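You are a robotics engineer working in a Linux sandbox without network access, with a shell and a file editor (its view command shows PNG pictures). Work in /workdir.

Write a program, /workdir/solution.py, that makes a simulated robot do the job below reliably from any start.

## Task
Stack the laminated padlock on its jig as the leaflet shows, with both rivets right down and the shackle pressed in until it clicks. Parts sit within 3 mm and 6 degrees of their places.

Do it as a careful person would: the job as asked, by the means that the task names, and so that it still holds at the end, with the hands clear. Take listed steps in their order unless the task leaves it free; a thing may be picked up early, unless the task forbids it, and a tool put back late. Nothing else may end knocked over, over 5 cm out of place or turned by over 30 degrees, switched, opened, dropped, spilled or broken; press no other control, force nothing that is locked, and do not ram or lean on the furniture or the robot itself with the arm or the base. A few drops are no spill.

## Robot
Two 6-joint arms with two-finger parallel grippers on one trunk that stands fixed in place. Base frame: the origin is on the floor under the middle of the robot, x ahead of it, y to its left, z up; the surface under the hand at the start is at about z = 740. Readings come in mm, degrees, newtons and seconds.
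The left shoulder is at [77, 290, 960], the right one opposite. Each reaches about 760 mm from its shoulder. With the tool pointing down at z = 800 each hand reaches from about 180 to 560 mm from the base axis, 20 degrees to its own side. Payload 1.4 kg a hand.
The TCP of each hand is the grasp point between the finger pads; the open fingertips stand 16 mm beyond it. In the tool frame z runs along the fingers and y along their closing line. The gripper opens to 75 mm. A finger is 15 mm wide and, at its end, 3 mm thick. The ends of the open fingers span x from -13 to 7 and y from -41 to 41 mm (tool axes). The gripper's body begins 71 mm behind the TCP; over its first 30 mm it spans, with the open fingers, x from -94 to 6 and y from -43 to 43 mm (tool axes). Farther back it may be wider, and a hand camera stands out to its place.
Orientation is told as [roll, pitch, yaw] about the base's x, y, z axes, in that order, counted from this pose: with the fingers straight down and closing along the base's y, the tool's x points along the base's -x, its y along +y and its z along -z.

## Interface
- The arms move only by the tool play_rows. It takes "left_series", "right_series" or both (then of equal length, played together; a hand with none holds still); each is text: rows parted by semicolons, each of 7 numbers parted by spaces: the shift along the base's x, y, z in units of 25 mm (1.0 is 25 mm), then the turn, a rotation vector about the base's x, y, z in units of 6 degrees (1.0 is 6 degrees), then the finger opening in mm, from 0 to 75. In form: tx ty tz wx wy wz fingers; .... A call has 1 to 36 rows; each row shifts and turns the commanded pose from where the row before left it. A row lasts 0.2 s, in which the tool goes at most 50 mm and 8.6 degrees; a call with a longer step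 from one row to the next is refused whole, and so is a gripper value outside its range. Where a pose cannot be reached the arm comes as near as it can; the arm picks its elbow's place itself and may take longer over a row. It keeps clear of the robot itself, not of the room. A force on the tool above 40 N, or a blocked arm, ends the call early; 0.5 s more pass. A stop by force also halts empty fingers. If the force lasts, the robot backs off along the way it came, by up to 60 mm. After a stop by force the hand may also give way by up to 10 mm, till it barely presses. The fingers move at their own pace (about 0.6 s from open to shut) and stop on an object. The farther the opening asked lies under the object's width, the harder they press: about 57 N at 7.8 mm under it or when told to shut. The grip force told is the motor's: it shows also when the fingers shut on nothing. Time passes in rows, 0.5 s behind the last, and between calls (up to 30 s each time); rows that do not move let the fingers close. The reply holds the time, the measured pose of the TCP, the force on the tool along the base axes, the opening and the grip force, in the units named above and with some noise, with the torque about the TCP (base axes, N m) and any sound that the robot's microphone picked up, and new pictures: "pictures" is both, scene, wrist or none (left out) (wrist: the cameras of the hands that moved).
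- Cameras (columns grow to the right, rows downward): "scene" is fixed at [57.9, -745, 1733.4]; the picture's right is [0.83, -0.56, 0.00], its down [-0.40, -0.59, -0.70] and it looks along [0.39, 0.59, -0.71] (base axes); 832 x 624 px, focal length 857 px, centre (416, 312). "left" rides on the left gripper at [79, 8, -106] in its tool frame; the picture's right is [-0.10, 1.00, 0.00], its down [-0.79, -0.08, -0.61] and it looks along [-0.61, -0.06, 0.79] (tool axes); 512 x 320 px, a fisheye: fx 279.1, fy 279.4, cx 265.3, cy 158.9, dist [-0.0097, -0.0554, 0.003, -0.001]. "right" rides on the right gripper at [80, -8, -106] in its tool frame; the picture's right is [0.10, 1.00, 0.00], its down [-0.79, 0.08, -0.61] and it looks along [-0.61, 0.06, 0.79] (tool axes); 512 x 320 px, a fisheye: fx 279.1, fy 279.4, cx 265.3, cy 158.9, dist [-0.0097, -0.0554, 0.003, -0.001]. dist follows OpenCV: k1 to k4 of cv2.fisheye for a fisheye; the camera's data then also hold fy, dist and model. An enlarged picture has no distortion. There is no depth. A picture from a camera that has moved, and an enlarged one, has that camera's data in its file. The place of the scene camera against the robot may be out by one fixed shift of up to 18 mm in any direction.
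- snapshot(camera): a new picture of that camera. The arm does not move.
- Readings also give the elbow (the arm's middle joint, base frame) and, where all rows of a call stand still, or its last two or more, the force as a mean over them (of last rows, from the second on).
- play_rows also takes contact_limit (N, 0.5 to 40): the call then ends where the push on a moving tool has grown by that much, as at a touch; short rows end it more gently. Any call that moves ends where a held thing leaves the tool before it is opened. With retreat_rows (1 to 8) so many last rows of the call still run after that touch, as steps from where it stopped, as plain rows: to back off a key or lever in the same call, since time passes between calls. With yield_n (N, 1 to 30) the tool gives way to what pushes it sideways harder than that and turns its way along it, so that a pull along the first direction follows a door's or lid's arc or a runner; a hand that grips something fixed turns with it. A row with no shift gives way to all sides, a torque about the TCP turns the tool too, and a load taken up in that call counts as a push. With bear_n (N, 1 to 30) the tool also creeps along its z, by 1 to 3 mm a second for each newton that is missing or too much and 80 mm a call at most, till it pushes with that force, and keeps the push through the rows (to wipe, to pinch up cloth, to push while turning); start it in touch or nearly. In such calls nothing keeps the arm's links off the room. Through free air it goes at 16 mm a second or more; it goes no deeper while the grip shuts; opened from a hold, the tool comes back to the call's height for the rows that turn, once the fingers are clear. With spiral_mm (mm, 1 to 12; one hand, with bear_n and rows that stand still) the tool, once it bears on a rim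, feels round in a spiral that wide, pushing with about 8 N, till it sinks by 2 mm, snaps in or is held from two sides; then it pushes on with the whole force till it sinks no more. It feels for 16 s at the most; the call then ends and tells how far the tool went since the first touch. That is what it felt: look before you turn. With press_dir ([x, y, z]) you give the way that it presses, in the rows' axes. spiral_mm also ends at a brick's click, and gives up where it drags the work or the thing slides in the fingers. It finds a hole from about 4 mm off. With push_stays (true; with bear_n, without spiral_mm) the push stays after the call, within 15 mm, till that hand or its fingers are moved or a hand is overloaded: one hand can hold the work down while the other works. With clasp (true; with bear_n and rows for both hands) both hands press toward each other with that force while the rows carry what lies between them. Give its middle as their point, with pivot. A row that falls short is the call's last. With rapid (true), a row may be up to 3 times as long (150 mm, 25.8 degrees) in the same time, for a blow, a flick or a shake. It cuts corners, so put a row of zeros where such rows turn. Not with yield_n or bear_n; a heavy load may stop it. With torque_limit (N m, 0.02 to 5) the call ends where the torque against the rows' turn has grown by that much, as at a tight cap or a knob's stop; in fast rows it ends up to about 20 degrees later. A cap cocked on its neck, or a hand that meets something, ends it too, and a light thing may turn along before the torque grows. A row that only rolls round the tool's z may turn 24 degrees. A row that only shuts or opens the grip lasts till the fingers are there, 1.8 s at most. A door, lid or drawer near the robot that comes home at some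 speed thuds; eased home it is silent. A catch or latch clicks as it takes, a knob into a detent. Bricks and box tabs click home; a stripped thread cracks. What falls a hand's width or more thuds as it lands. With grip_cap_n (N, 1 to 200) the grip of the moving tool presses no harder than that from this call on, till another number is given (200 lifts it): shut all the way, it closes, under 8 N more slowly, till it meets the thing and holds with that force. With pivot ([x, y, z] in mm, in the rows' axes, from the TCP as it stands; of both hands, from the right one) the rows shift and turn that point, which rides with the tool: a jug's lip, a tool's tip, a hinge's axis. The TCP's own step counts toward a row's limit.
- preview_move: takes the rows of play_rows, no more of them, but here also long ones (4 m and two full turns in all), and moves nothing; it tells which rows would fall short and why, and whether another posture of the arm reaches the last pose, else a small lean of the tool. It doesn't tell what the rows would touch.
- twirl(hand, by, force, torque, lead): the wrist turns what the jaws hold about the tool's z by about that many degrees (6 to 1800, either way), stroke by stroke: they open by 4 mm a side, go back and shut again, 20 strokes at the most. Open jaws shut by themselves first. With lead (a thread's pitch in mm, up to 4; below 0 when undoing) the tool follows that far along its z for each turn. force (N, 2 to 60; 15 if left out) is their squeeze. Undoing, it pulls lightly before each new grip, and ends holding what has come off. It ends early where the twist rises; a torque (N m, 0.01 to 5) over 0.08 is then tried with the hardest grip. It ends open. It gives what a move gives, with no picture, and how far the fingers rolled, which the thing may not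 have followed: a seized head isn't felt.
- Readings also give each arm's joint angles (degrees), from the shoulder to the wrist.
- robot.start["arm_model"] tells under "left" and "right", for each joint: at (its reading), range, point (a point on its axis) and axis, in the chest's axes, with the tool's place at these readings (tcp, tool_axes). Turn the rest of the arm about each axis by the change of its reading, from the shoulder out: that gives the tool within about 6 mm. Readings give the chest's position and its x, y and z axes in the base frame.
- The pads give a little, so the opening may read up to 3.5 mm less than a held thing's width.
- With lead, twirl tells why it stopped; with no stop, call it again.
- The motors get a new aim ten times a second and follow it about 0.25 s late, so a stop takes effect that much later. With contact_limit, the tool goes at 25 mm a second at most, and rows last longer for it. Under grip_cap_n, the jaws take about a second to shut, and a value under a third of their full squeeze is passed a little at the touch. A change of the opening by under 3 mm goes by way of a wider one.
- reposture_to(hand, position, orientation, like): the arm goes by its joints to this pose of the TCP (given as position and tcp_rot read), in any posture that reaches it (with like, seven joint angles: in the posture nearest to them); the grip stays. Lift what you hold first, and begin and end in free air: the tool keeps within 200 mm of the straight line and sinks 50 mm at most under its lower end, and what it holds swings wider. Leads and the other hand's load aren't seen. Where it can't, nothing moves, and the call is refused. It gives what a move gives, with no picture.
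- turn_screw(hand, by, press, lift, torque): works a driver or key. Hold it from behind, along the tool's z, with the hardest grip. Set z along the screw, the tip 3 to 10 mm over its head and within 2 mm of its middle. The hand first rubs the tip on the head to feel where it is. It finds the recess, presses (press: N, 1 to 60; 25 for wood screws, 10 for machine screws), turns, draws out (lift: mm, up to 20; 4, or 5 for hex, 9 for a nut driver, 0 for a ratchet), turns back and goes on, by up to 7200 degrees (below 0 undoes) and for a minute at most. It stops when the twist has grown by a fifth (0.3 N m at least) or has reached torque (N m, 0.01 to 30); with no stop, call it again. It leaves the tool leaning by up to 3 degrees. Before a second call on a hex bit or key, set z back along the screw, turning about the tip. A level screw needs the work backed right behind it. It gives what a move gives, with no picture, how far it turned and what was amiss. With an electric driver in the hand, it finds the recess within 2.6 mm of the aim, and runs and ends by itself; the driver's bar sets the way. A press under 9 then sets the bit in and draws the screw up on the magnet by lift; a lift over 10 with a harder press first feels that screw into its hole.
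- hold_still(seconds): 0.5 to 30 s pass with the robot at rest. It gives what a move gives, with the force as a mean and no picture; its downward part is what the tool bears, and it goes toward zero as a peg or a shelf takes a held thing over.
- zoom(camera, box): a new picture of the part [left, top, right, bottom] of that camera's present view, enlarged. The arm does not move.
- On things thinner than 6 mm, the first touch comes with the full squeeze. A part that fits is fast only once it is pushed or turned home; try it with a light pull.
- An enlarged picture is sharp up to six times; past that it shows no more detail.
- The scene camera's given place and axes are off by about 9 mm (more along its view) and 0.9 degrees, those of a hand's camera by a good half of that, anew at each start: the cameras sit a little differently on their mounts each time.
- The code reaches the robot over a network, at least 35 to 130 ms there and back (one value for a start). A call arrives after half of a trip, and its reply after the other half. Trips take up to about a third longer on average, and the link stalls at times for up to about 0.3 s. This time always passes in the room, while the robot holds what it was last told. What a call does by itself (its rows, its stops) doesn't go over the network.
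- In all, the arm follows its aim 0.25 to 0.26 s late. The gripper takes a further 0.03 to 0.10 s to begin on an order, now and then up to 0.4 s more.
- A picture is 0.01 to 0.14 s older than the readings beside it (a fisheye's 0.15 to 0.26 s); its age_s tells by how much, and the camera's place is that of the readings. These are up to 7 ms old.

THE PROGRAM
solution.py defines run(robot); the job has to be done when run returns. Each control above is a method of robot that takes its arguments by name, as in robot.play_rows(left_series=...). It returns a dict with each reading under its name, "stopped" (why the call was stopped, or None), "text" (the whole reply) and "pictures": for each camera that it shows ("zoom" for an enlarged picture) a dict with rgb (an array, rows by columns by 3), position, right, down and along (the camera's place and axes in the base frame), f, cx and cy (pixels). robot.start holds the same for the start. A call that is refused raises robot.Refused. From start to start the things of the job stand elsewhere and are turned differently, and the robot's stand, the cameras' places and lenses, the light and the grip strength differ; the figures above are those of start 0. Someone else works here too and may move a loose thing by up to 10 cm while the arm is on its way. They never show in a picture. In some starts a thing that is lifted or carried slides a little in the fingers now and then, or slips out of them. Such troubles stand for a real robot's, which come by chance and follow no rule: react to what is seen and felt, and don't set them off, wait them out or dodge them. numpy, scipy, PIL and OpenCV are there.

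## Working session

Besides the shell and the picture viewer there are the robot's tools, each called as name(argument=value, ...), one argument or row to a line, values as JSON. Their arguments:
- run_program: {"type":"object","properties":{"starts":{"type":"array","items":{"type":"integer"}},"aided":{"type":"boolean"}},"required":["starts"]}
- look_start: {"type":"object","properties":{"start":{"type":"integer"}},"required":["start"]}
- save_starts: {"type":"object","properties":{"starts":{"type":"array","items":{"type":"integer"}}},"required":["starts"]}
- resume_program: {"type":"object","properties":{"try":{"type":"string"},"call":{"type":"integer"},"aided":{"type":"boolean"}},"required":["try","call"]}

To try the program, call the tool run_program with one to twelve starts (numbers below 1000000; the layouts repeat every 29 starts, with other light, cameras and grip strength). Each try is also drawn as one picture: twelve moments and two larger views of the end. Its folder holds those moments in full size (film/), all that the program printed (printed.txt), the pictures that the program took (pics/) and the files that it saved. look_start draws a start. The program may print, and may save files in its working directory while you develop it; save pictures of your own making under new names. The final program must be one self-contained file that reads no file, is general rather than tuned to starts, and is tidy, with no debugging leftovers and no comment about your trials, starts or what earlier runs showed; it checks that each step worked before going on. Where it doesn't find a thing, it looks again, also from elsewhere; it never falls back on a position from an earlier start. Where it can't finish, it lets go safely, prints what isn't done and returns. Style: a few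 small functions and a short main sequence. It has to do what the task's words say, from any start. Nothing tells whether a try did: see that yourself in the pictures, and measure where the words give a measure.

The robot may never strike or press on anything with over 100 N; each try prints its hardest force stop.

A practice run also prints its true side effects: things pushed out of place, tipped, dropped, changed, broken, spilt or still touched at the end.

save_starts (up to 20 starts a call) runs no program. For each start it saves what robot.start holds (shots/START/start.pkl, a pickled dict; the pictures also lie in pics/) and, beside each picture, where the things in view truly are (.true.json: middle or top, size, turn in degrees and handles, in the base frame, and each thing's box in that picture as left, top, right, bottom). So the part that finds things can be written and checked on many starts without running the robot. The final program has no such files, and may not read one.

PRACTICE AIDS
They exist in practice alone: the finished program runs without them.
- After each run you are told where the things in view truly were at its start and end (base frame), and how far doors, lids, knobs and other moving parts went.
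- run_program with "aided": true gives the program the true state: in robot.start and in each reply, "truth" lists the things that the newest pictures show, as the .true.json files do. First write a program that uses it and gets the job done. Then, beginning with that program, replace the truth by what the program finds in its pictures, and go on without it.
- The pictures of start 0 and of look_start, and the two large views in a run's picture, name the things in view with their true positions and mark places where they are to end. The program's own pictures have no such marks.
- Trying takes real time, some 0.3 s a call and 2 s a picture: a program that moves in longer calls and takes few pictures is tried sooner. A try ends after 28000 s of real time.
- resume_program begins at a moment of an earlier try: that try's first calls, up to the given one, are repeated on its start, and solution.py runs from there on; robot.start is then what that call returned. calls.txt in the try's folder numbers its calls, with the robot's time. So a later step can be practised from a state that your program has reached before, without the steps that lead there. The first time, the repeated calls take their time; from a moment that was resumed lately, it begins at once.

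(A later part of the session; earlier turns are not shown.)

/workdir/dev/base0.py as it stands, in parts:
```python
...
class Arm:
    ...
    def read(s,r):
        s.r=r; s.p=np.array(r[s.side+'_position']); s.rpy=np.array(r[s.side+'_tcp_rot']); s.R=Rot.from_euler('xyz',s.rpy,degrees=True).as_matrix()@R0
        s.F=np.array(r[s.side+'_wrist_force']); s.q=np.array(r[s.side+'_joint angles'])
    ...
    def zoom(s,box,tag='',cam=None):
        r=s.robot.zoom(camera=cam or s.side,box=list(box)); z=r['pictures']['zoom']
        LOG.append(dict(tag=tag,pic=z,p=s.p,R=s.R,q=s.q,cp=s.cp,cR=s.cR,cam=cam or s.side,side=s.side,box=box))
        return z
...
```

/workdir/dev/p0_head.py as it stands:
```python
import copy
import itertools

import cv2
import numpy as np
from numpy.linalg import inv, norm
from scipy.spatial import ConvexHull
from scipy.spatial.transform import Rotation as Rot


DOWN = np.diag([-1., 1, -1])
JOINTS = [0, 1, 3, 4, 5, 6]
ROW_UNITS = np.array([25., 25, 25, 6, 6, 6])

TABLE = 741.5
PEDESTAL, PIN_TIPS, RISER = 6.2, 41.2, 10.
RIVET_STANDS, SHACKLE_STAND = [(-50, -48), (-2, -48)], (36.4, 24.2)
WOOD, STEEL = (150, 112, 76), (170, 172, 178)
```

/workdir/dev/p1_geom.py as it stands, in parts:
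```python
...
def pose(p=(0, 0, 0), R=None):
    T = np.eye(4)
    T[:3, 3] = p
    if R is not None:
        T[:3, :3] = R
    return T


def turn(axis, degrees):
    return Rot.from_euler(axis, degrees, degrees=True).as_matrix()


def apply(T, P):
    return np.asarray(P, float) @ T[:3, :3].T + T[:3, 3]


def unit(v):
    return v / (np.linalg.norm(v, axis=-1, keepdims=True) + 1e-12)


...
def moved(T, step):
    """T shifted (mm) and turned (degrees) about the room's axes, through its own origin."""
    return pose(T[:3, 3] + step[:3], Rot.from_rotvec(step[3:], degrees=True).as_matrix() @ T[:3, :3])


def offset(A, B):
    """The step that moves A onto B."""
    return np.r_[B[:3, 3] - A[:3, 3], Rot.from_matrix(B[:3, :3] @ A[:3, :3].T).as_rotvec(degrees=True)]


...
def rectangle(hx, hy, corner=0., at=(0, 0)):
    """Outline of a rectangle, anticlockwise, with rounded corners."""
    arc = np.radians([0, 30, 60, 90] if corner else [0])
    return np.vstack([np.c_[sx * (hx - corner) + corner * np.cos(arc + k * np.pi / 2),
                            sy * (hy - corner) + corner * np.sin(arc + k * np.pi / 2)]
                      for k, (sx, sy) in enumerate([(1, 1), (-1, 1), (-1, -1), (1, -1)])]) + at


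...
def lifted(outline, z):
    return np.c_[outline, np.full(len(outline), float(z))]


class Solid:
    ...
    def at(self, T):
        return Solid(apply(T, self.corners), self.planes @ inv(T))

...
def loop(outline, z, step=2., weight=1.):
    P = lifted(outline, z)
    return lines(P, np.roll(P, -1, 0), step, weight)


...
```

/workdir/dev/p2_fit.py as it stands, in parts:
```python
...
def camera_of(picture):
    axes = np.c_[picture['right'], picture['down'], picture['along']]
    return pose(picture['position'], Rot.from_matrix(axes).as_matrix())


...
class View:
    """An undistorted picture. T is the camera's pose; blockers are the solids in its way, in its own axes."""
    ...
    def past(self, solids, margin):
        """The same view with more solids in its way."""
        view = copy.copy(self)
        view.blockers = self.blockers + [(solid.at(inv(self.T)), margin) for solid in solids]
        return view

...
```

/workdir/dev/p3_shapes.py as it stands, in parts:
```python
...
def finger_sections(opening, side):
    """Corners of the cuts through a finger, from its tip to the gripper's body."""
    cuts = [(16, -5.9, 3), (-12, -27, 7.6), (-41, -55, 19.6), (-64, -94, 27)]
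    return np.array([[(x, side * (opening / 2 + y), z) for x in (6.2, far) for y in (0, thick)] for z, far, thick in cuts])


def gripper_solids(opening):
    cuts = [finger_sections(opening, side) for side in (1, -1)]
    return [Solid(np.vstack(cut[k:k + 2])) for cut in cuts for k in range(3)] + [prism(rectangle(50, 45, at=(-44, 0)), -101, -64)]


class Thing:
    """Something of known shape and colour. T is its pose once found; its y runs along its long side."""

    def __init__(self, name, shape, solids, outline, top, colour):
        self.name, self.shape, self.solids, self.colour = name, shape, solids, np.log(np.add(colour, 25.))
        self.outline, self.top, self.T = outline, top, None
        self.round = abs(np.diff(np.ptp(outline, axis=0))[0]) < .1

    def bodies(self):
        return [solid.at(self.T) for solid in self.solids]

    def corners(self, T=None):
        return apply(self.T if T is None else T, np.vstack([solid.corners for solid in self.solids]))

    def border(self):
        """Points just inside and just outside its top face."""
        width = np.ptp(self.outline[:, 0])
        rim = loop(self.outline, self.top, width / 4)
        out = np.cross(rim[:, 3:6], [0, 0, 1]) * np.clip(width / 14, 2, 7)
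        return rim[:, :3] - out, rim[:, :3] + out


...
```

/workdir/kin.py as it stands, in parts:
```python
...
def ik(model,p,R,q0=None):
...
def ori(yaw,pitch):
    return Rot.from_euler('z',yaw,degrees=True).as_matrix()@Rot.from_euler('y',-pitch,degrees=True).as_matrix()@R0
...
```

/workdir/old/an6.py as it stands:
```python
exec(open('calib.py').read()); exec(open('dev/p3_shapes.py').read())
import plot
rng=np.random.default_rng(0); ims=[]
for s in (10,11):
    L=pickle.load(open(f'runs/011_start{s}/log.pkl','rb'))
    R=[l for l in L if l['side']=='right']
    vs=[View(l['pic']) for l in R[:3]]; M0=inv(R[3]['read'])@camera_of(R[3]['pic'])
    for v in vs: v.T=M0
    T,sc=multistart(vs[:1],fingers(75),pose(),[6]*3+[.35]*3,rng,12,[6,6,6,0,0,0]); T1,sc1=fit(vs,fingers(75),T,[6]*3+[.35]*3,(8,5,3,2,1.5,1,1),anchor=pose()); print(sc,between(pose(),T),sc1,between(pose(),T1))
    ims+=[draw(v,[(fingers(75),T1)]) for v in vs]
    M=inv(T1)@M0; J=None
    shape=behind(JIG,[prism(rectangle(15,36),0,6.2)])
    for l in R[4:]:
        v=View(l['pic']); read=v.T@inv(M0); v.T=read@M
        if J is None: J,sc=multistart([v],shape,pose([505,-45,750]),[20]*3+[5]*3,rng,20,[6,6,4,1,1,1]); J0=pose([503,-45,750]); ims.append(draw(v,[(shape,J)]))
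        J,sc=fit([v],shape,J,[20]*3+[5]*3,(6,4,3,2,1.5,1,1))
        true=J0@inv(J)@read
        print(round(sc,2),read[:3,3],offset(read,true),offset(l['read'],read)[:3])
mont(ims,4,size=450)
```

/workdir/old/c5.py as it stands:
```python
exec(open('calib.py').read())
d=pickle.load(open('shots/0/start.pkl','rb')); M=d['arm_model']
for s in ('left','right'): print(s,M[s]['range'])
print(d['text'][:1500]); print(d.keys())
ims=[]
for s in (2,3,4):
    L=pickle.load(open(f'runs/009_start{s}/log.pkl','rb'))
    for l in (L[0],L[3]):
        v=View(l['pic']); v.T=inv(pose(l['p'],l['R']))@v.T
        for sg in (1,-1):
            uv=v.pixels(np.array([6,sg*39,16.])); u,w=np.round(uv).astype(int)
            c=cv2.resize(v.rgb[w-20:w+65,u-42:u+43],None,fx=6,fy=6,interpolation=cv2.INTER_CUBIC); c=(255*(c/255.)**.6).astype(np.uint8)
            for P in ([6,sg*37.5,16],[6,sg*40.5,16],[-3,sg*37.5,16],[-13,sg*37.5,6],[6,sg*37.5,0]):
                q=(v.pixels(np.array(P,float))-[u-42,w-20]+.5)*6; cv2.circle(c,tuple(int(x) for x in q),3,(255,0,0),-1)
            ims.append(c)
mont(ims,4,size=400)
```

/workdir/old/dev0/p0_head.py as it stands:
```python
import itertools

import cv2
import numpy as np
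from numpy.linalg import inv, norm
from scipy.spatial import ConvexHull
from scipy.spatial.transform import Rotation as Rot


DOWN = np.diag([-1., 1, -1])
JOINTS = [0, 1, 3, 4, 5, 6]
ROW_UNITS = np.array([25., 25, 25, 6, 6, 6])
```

View /workdir/pics/m.png

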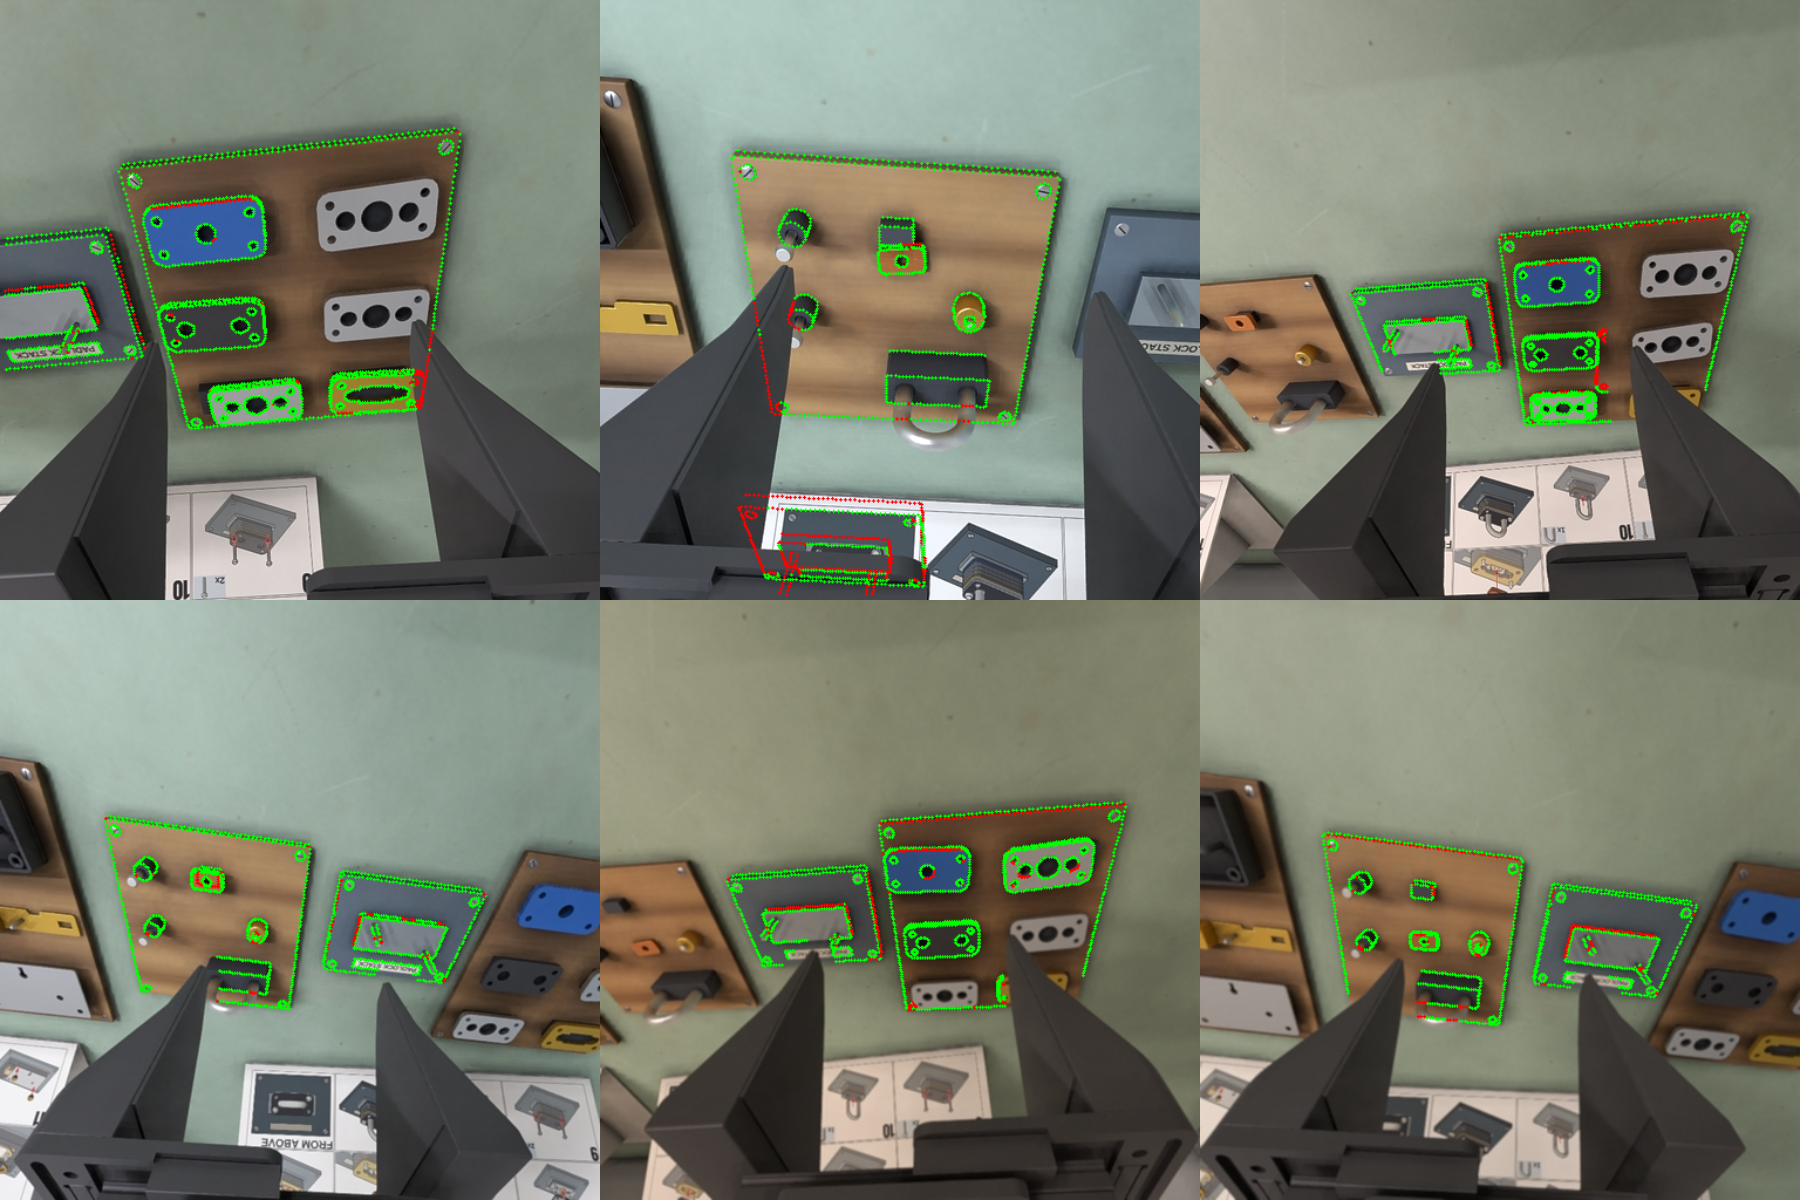

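```bash
cd /workdir && cat > t2.py <<'E'
from kin import *
np.set_printoptions(precision=0,suppress=True,linewidth=220)
for st in (0,5):
  d=pickle.load(open(f'shots/{st}/start.pkl','rb')); M=d['arm_model']; print(d['chest position'])
  for side,pts in (('left',[(590,60,776),(590,60,835),(526,70,776),(462,166,776),(503,-45,776),(503,-45,835),(424,50,950),(380,230,900)]),('right',[(503,-45,776),(503,-45,860),(562,-184,795),(562,-184,870),(574,-247,764),(476,-160,764),(424,-130,950),(380,-230,900)])):
    for lean in (5,10,15,20,25,30,35,40)[:8 if st==0 else 0]:
        print(side,lean,' | '.join(f"{q[[3,4,5]]}{'' if e<1 else ' X%d'%e}" for q,e in (ik(M[side],np.array(P),ori(0,lean)) for P in pts)))
import glob
print(np.array([pickle.load(open(f'shots/{s}/start.pkl','rb'))['chest position'] for s in range(40)]).std(0))
print(np.array([pickle.load(open(f'shots/{s}/start.pkl','rb'))['left_position'] for s in range(8)]))
E
python t2.py
```

```text
[-0.2, -0.0, 959.9]
left 5 [14. 68. 92.] X44 | [14. 73. 92.] X50 | [14. 77. 92.] X4 | [81. 45. 91.] | [14. 72. 93.] X29 | [14. 77. 93.] X35 | [44. 85. 93.] | [100.  56.  91.]
left 10 [14. 66. 94.] X31 | [14. 71. 94.] X37 | [38. 62. 94.] | [89. 37. 93.] | [14. 71. 96.] X18 | [14. 76. 96.] X25 | [55. 76. 95.] | [105.  50.  92.]
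left 15 [14. 64. 96.] X19 | [14. 69. 96.] X25 | [53. 50. 97.] | [96. 29. 95.] | [14. 69. 99.] X8 | [14. 74. 99.] X14 | [64. 68. 98.] | [111.  44.  93.]
left 20 [14. 63. 98.] X7 | [14. 68. 98.] X13 | [64. 39. 99.] | [102.  21.  96.] | [ 28.  60. 102.] | [ 14.  73. 102.] X3 | [ 72.  61. 101.] | [116.  38.  94.]
left 25 [ 34.  49. 101.] | [ 14.  66. 101.] X1 | [ 74.  30. 101.] | [109.  12.  98.] | [ 46.  46. 106.] | [ 37.  58. 106.] | [ 79.  54. 105.] | [122.  32.  96.]
left 30 [ 51.  35. 103.] | [ 44.  46. 103.] | [ 81.  21. 104.] | [114.   4. 100.] | [ 57.  36. 109.] | [ 51.  46. 109.] | [ 85.  47. 108.] | [127.  25.  97.]
left 35 [ 62.  24. 105.] | [ 57.  34. 105.] | [ 88.  12. 106.] | [120.  -4. 102.] | [ 66.  27. 113.] | [ 61.  37. 113.] | [ 91.  40. 111.] | [132.  19.  99.]
left 40 [ 71.  14. 107.] | [ 67.  23. 107.] | [ 95.   3. 109.] | [125. -13. 104.] | [ 73.  19. 116.] | [ 69.  28. 116.] | [ 97.  34. 115.] | [137.  12. 100.]
right 5 [23. 74. 92.] | [14. 86. 92.] X9 | [14. 79. 91.] X4 | [14. 85. 91.] X15 | [14. 76. 90.] X3 | [75. 46. 92.] | [65. 75. 92.] | [100.  56.  91.]
right 10 [46. 58. 95.] | [26. 78. 95.] | [40. 62. 92.] | [14. 83. 92.] X2 | [42. 57. 91.] | [84. 37. 93.] | [73. 68. 94.] | [105.  50.  92.]
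right 15 [58. 48. 97.] | [46. 63. 97.] | [55. 50. 93.] | [42. 65. 93.] | [57. 45. 92.] | [91. 29. 95.] | [80. 61. 96.] | [111.  44.  93.]
right 20 [ 68.  38. 100.] | [ 59.  53. 100.] | [67. 39. 95.] | [57. 53. 95.] | [69. 34. 92.] | [98. 21. 96.] | [87. 55. 99.] | [116.  38.  94.]
right 25 [ 76.  30. 103.] | [ 68.  44. 103.] | [76. 29. 96.] | [68. 43. 96.] | [78. 24. 93.] | [104.  12.  98.] | [ 93.  48. 101.] | [122.  32.  96.]
right 30 [ 84.  21. 106.] | [ 77.  36. 106.] | [85. 20. 97.] | [77. 33. 97.] | [86. 14. 93.] | [110.   4. 100.] | [ 99.  41. 104.] | [127.  25.  97.]
right 35 [ 90.  13. 109.] | [ 84.  27. 109.] | [92. 10. 98.] | [86. 24. 98.] | [93.  4. 94.] | [116.  -5. 102.] | [105.  34. 106.] | [132.  19.  99.]
right 40 [ 96.   4. 111.] | [ 91.  19. 111.] | [ 99.   1. 100.] | [ 93.  15. 100.] | [100.  -5.  94.] | [121. -14. 104.] | [111.  27. 109.] | [137.  12. 100.]
[-0.2, 0.1, 959.9]
[0. 0. 0.]
[[ 312.  118.  976.]
 [ 255.  102. 1018.]
 [ 267.   60.  976.]
 [ 305.  133.  976.]
 [ 315.  107.  976.]
 [ 267.   61. 1008.]
 [ 258.   94. 1010.]
 [ 268.   57.  976.]]
```

```bash
cd /workdir && cat >> dev/p3_shapes.py <<'E'
E
python - <<'E'
s=open('/workdir/dev/p3_shapes.py').read()
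s=s.replace('''class Thing:
    """Something of known shape and colour. T is its pose once found; its y runs along its long side."""
''','''def gripper_cloud(opening):
    """Points all over the fingers, the gripper's body and its camera."""
    points = [lifted(rectangle(22, 30, at=(79, 0)), -84), lifted(rectangle(50, 45, at=(-44, 0)), -64)]
    for side in (1, -1):
        cuts = finger_sections(opening, side)
        rails = np.vstack([np.linspace(a, b, 10) for a, b in zip(cuts, cuts[1:])])
        points.append(np.linspace(rails[:, :2], rails[:, 2:], 7).reshape(-1, 3))
    return np.vstack(points)


class Thing:
    """Something of known shape and colour, its y along its long side. T is its pose, board what it stands on."""
''')
s=s.replace('''        self.outline, self.top, self.T = outline, top, None
        self.round = abs(np.diff(np.ptp(outline, axis=0))[0]) < .1
''','''        self.outline, self.top, self.T, self.board = outline, top, None, self
        self.width, self.length = np.ptp(outline, axis=0)
        self.round = self.length < self.width + .1
''')
s=s.replace('''        width = np.ptp(self.outline[:, 0])
        rim = loop(self.outline, self.top, width / 4)
        out = np.cross(rim[:, 3:6], [0, 0, 1]) * np.clip(width / 14, 2, 7)
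''','''        rim = loop(self.outline, self.top, self.width / 4)
        out = np.cross(rim[:, 3:6], [0, 0, 1]) * np.clip(self.width / 14, 2, 7)
''')
open('/workdir/dev/p3_shapes.py','w').write(s)
E
cat >> dev/p0_head.py <<'E'
FRICTION = np.array([.1, .85, .45, .4, .3, .2])
SLACK = np.array([.1, .15, .25, .25, .2, .1])


class Trouble(Exception):
    """Something that keeps a step from going on."""


E
cat > dev/p4_hand.py <<'E'


# ---------------------------------------------------------------- the arms

class Hand:
    """One arm. The motors tell the pose read, which is off by error; aim is the pose last commanded.

    part is what the fingers hold, and hold its pose in the tool's axes."""

    def __init__(self, robot, side):
        self.robot, self.side, self.model = robot, side, robot.start['arm_model'][side]
        self.lens, self.sign = robot.start['pictures'][side], 1 if side == 'left' else -1
        self.note(robot.start)
        self.aim, self.grip, self.part, self.hold = self.read, 75, None, None
        self.mount = inv(self.read) @ camera_of(self.lens)
        self.error, self.sag, self.located_at = np.zeros(6), np.zeros(6), self.read

    @property
    def T(self):
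        return moved(self.read, self.error)

    def note(self, reply):
        self.reply, self.opening = reply, reply[self.side + '_opening']
        self.joints = np.array(reply[self.side + '_joint angles'], float)
        self.read = pose(reply[self.side + '_position'], turn('xyz', reply[self.side + '_tcp_rot']) @ DOWN)
        if self.__dict__.get('part'):
            self.part.T = self.T @ self.hold

    def chain(self, joints):
        """The tool's pose at these joint angles, and its Jacobian in mm and degrees."""
        model, T, axes = self.model, pose(self.reply['chest position']), []
        for i in JOINTS:
            axis, point = unit(np.array(model['axis'][i], float)), np.array(model['point'][i], float)
            axes.append((T[:3, :3] @ axis, apply(T, point)))
            R = Rot.from_rotvec(axis * (joints[i] - model['at'][i]), degrees=True).as_matrix()
            T = T @ pose(point - R @ point, R)
        T = T @ pose(model['tcp'], Rot.from_matrix(np.transpose(model['tool_axes'])).as_matrix())
        return T, np.array([[*np.radians(np.cross(axis, T[:3, 3] - point)), *axis] for axis, point in axes]).T

    def reaches(self, goal, bend=40.):
        """Whether the arm gets there with its joints off their limits and its elbow bent by at least bend."""
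        goal, joints = moved(goal, -self.error), np.array(self.model['at'], float)
        low, high = (np.array(self.model['range'], float) + [4, -4])[JOINTS].T
        low[2] = bend
        for _ in range(25):
            T, J = self.chain(joints)
            if norm(offset(T, goal)) < .2:
                return True
            joints[JOINTS] = np.clip(joints[JOINTS] + np.clip(np.linalg.solve(J, offset(T, goal)), -20, 20), low, high)
        return False

    def play(self, poses, **options):
        rows = []
        for T in poses:
            rows.append(' '.join(f'{v:.5f}' for v in [*offset(self.aim, T) / ROW_UNITS, self.grip]))
            self.aim = T
        self.note(self.robot.play_rows(**{self.side + '_series': ';'.join(rows)}, **options))
        log('  play', self.side[0], len(rows), 'read-aim', offset(self.aim, self.read), 'F', np.array(self.reply[self.side + '_wrist_force']), 'open', self.opening, self.reply['stopped'] or '', sound(self.reply))  #D
        if self.reply['stopped'] or norm(offset(self.aim, self.read)[:3]) > 40:
            self.aim = self.read
            raise Trouble(f"the {self.side} arm was stopped ({self.reply['stopped']})")

    def path(self, corners, pace):
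        """Poses a row apart on straight lines through the corners."""
        poses = [self.aim]
        for corner in corners:
            start, step = poses[-1], offset(poses[-1], corner)
            n = int(max(norm(step[:3]) / pace, norm(step[3:]) / 5)) + 1
            poses += [moved(start, step * (k + 1) / n) for k in range(n)]
        return poses[1:] + poses[-1:]

    def aim_for(self, goal, start):
        """The command that brings the tool from start to goal against its joints' sag and friction."""
        J = self.chain(self.joints)[1]
        way = np.linalg.solve(J, offset(start, goal))
        return moved(moved(goal, -self.error), J @ (self.sag + .8 * FRICTION * np.tanh(way / SLACK)))

    def go(self, *goals, pace=25.):
        poses = self.path([self.aim_for(goal, start) for start, goal in zip((self.T, *goals), goals)], pace)
        for k in range(0, len(poses), 36):
            self.play(poses[k:k + 36])

    def miss(self, goal):
        return norm(offset(self.T, goal) * [1, 1, .45, .4, .3, .5])

    def settle(self, goal, within, rounds=5):
        """Moves to a goal nearby and corrects till the readings are within so many mm of it."""
        for k in range(rounds):
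            if self.miss(goal) < within:
                break
            if k:
                self.sag += .35 * np.clip(np.linalg.solve(self.chain(self.joints)[1], offset(self.T, goal)), -.4, .4)
            self.go(goal, pace=12.)
        log(' settle', k, offset(goal, self.T), 'sag', self.sag)  #D

    def fingers_to(self, opening):
        self.grip = opening
        self.play([self.aim] * 3)

    def look(self, points):
        """An enlarged view that covers these points of the room."""
        points = apply(inv(self.T @ self.mount), points)
        radial = norm(points[:, :2], axis=1, keepdims=True) + 1e-9
        angle = np.arctan2(radial, points[:, 2:])
        bent = angle * np.polyval([*self.lens['dist'][::-1], 1], angle ** 2)
        uv = np.clip(self.lens['f'] * bent * points[:, :2] / radial + [self.lens['cx'], self.lens['cy']], 0, [512, 320])
        middle, half = (uv.min(0) + uv.max(0)) / 2, np.maximum(np.ptp(uv, axis=0) / 2, 40)
        box = np.r_[np.maximum(middle - half, 0), np.minimum(middle + half, [512, 320])]
        view = View(self.robot.zoom(camera=self.side, box=[int(v) for v in box])['pictures']['zoom'])
        view.lens = inv(self.read) @ view.T
        view.T = self.T @ self.mount @ inv(self.given) @ view.lens
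        return view.past([solid.at(self.T) for solid in gripper_solids(self.opening)], 1.)
E
grep -n "mount" old/c5.py old/c6.py old/an6.py | head -20; cat old/c6.py | head -40
```

```text
exec(open('calib.py').read())
rng=np.random.default_rng(0)
P=dict(xo=6,t0=2.9,t1=7.3,z1=-12,t2=18.5,x1=6,x2=6,xp=5.5,zp=15.8,xf=-5,xs=-32,zt=16,yp=0,xq=5.5,d40=0,d0=-2)
def fing(g):
  def mk(P):
    def shape(eye):
        e=[]
        for s in (1,-1):
            h=(g+(P['d0'] if g<5 else P['d40'] if g<60 else 0))/2; f=lambda x,t,z: np.array([x,s*(h+t),z])
            def ln(a,b,n): return np.c_[np.linspace(a,b,n),np.tile(unit(b-a),(n,1)),np.ones(n)]
            a,b,c=f(P['xo'],P['t0'],14.5),f(P['x1'],P['t1'],P['z1']),f(P['x2'],P['t2'],-40)
            e+=[ln(a,b,16)[:-1],ln(b,c,20)[1:],ln(f(P['xo'],1.2,P['zt']),f(P['xo'],2.,P['zt']),3)]
            if g>5:
                a,b,c=f(P['xp'],P['yp'],P['zp']),f(P['xf'],P['yp'],P['zp']),f(P['xs'],P['yp'],-15)
                e+=[ln(a,b,7)[1:-1],ln(b,c,24)[1:]]
        return np.vstack(e)
    return shape
  return mk
groups=[]
for s in range(2,8):
    L=pickle.load(open(f'runs/009_start{s}/log.pkl','rb'))
    for k in (0,3):
        vs=[]
        for l in L[k:k+3]:
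            v=View(l['pic']); v.T=inv(pose(l['p'],l['R']))@v.T; vs.append((v,l['g']))
        best=None
        for dy in (-10,-5,0,5,10):
          for dx in (-6,0,6):
            T,sc=fit([vs[0][0]],fing(vs[0][1])(P),pose([dx,dy,0]),[5]*3+[.4]*3,(12,8,6,4,3,2,1.5,1,1),anchor=pose())
            if best is None or sc>best[1]: best=(T,sc)
        print(s,k,[g for _,g in vs],best[1],between(pose(),best[0])); groups.append([vs,best[0]])
free=[k for k in P if k not in('zt','xq','xo','xp','d40')]; nf=len(free); N=nf+6*len(groups); P0=dict(P)
for sp in (4,3,2,2,1.5,1,1,1):
    pw=np.r_[[.3]*nf,[1/6,1/6,1/6,1/.35,1/.35,1/.35]*len(groups)]; pw[free.index('yp')]=500
    Js=[np.diag(pw)]; rs=[pw*np.concatenate([[P[k]-P0[k] for k in free]]+[between(pose(),T) for _,T in groups])]
    for j,(vs,T) in enumerate(groups):
      for v,g in vs:
        mk=fing(g); e=mk(P)(0); ok=v.sees(apply(T,e[:,:3])); uv,n=v.project(e[ok],T); o,s=v.match(uv,n,sp); w=np.sqrt(s)*1.5
        J=np.zeros((len(uv),N))
        for i,k in enumerate(free): J[:,i]=((v.pixels(apply(T,mk({**P,k:P[k]+1e-4})(0)[ok,:3]))-uv)*n).sum(1)/1e-4
```

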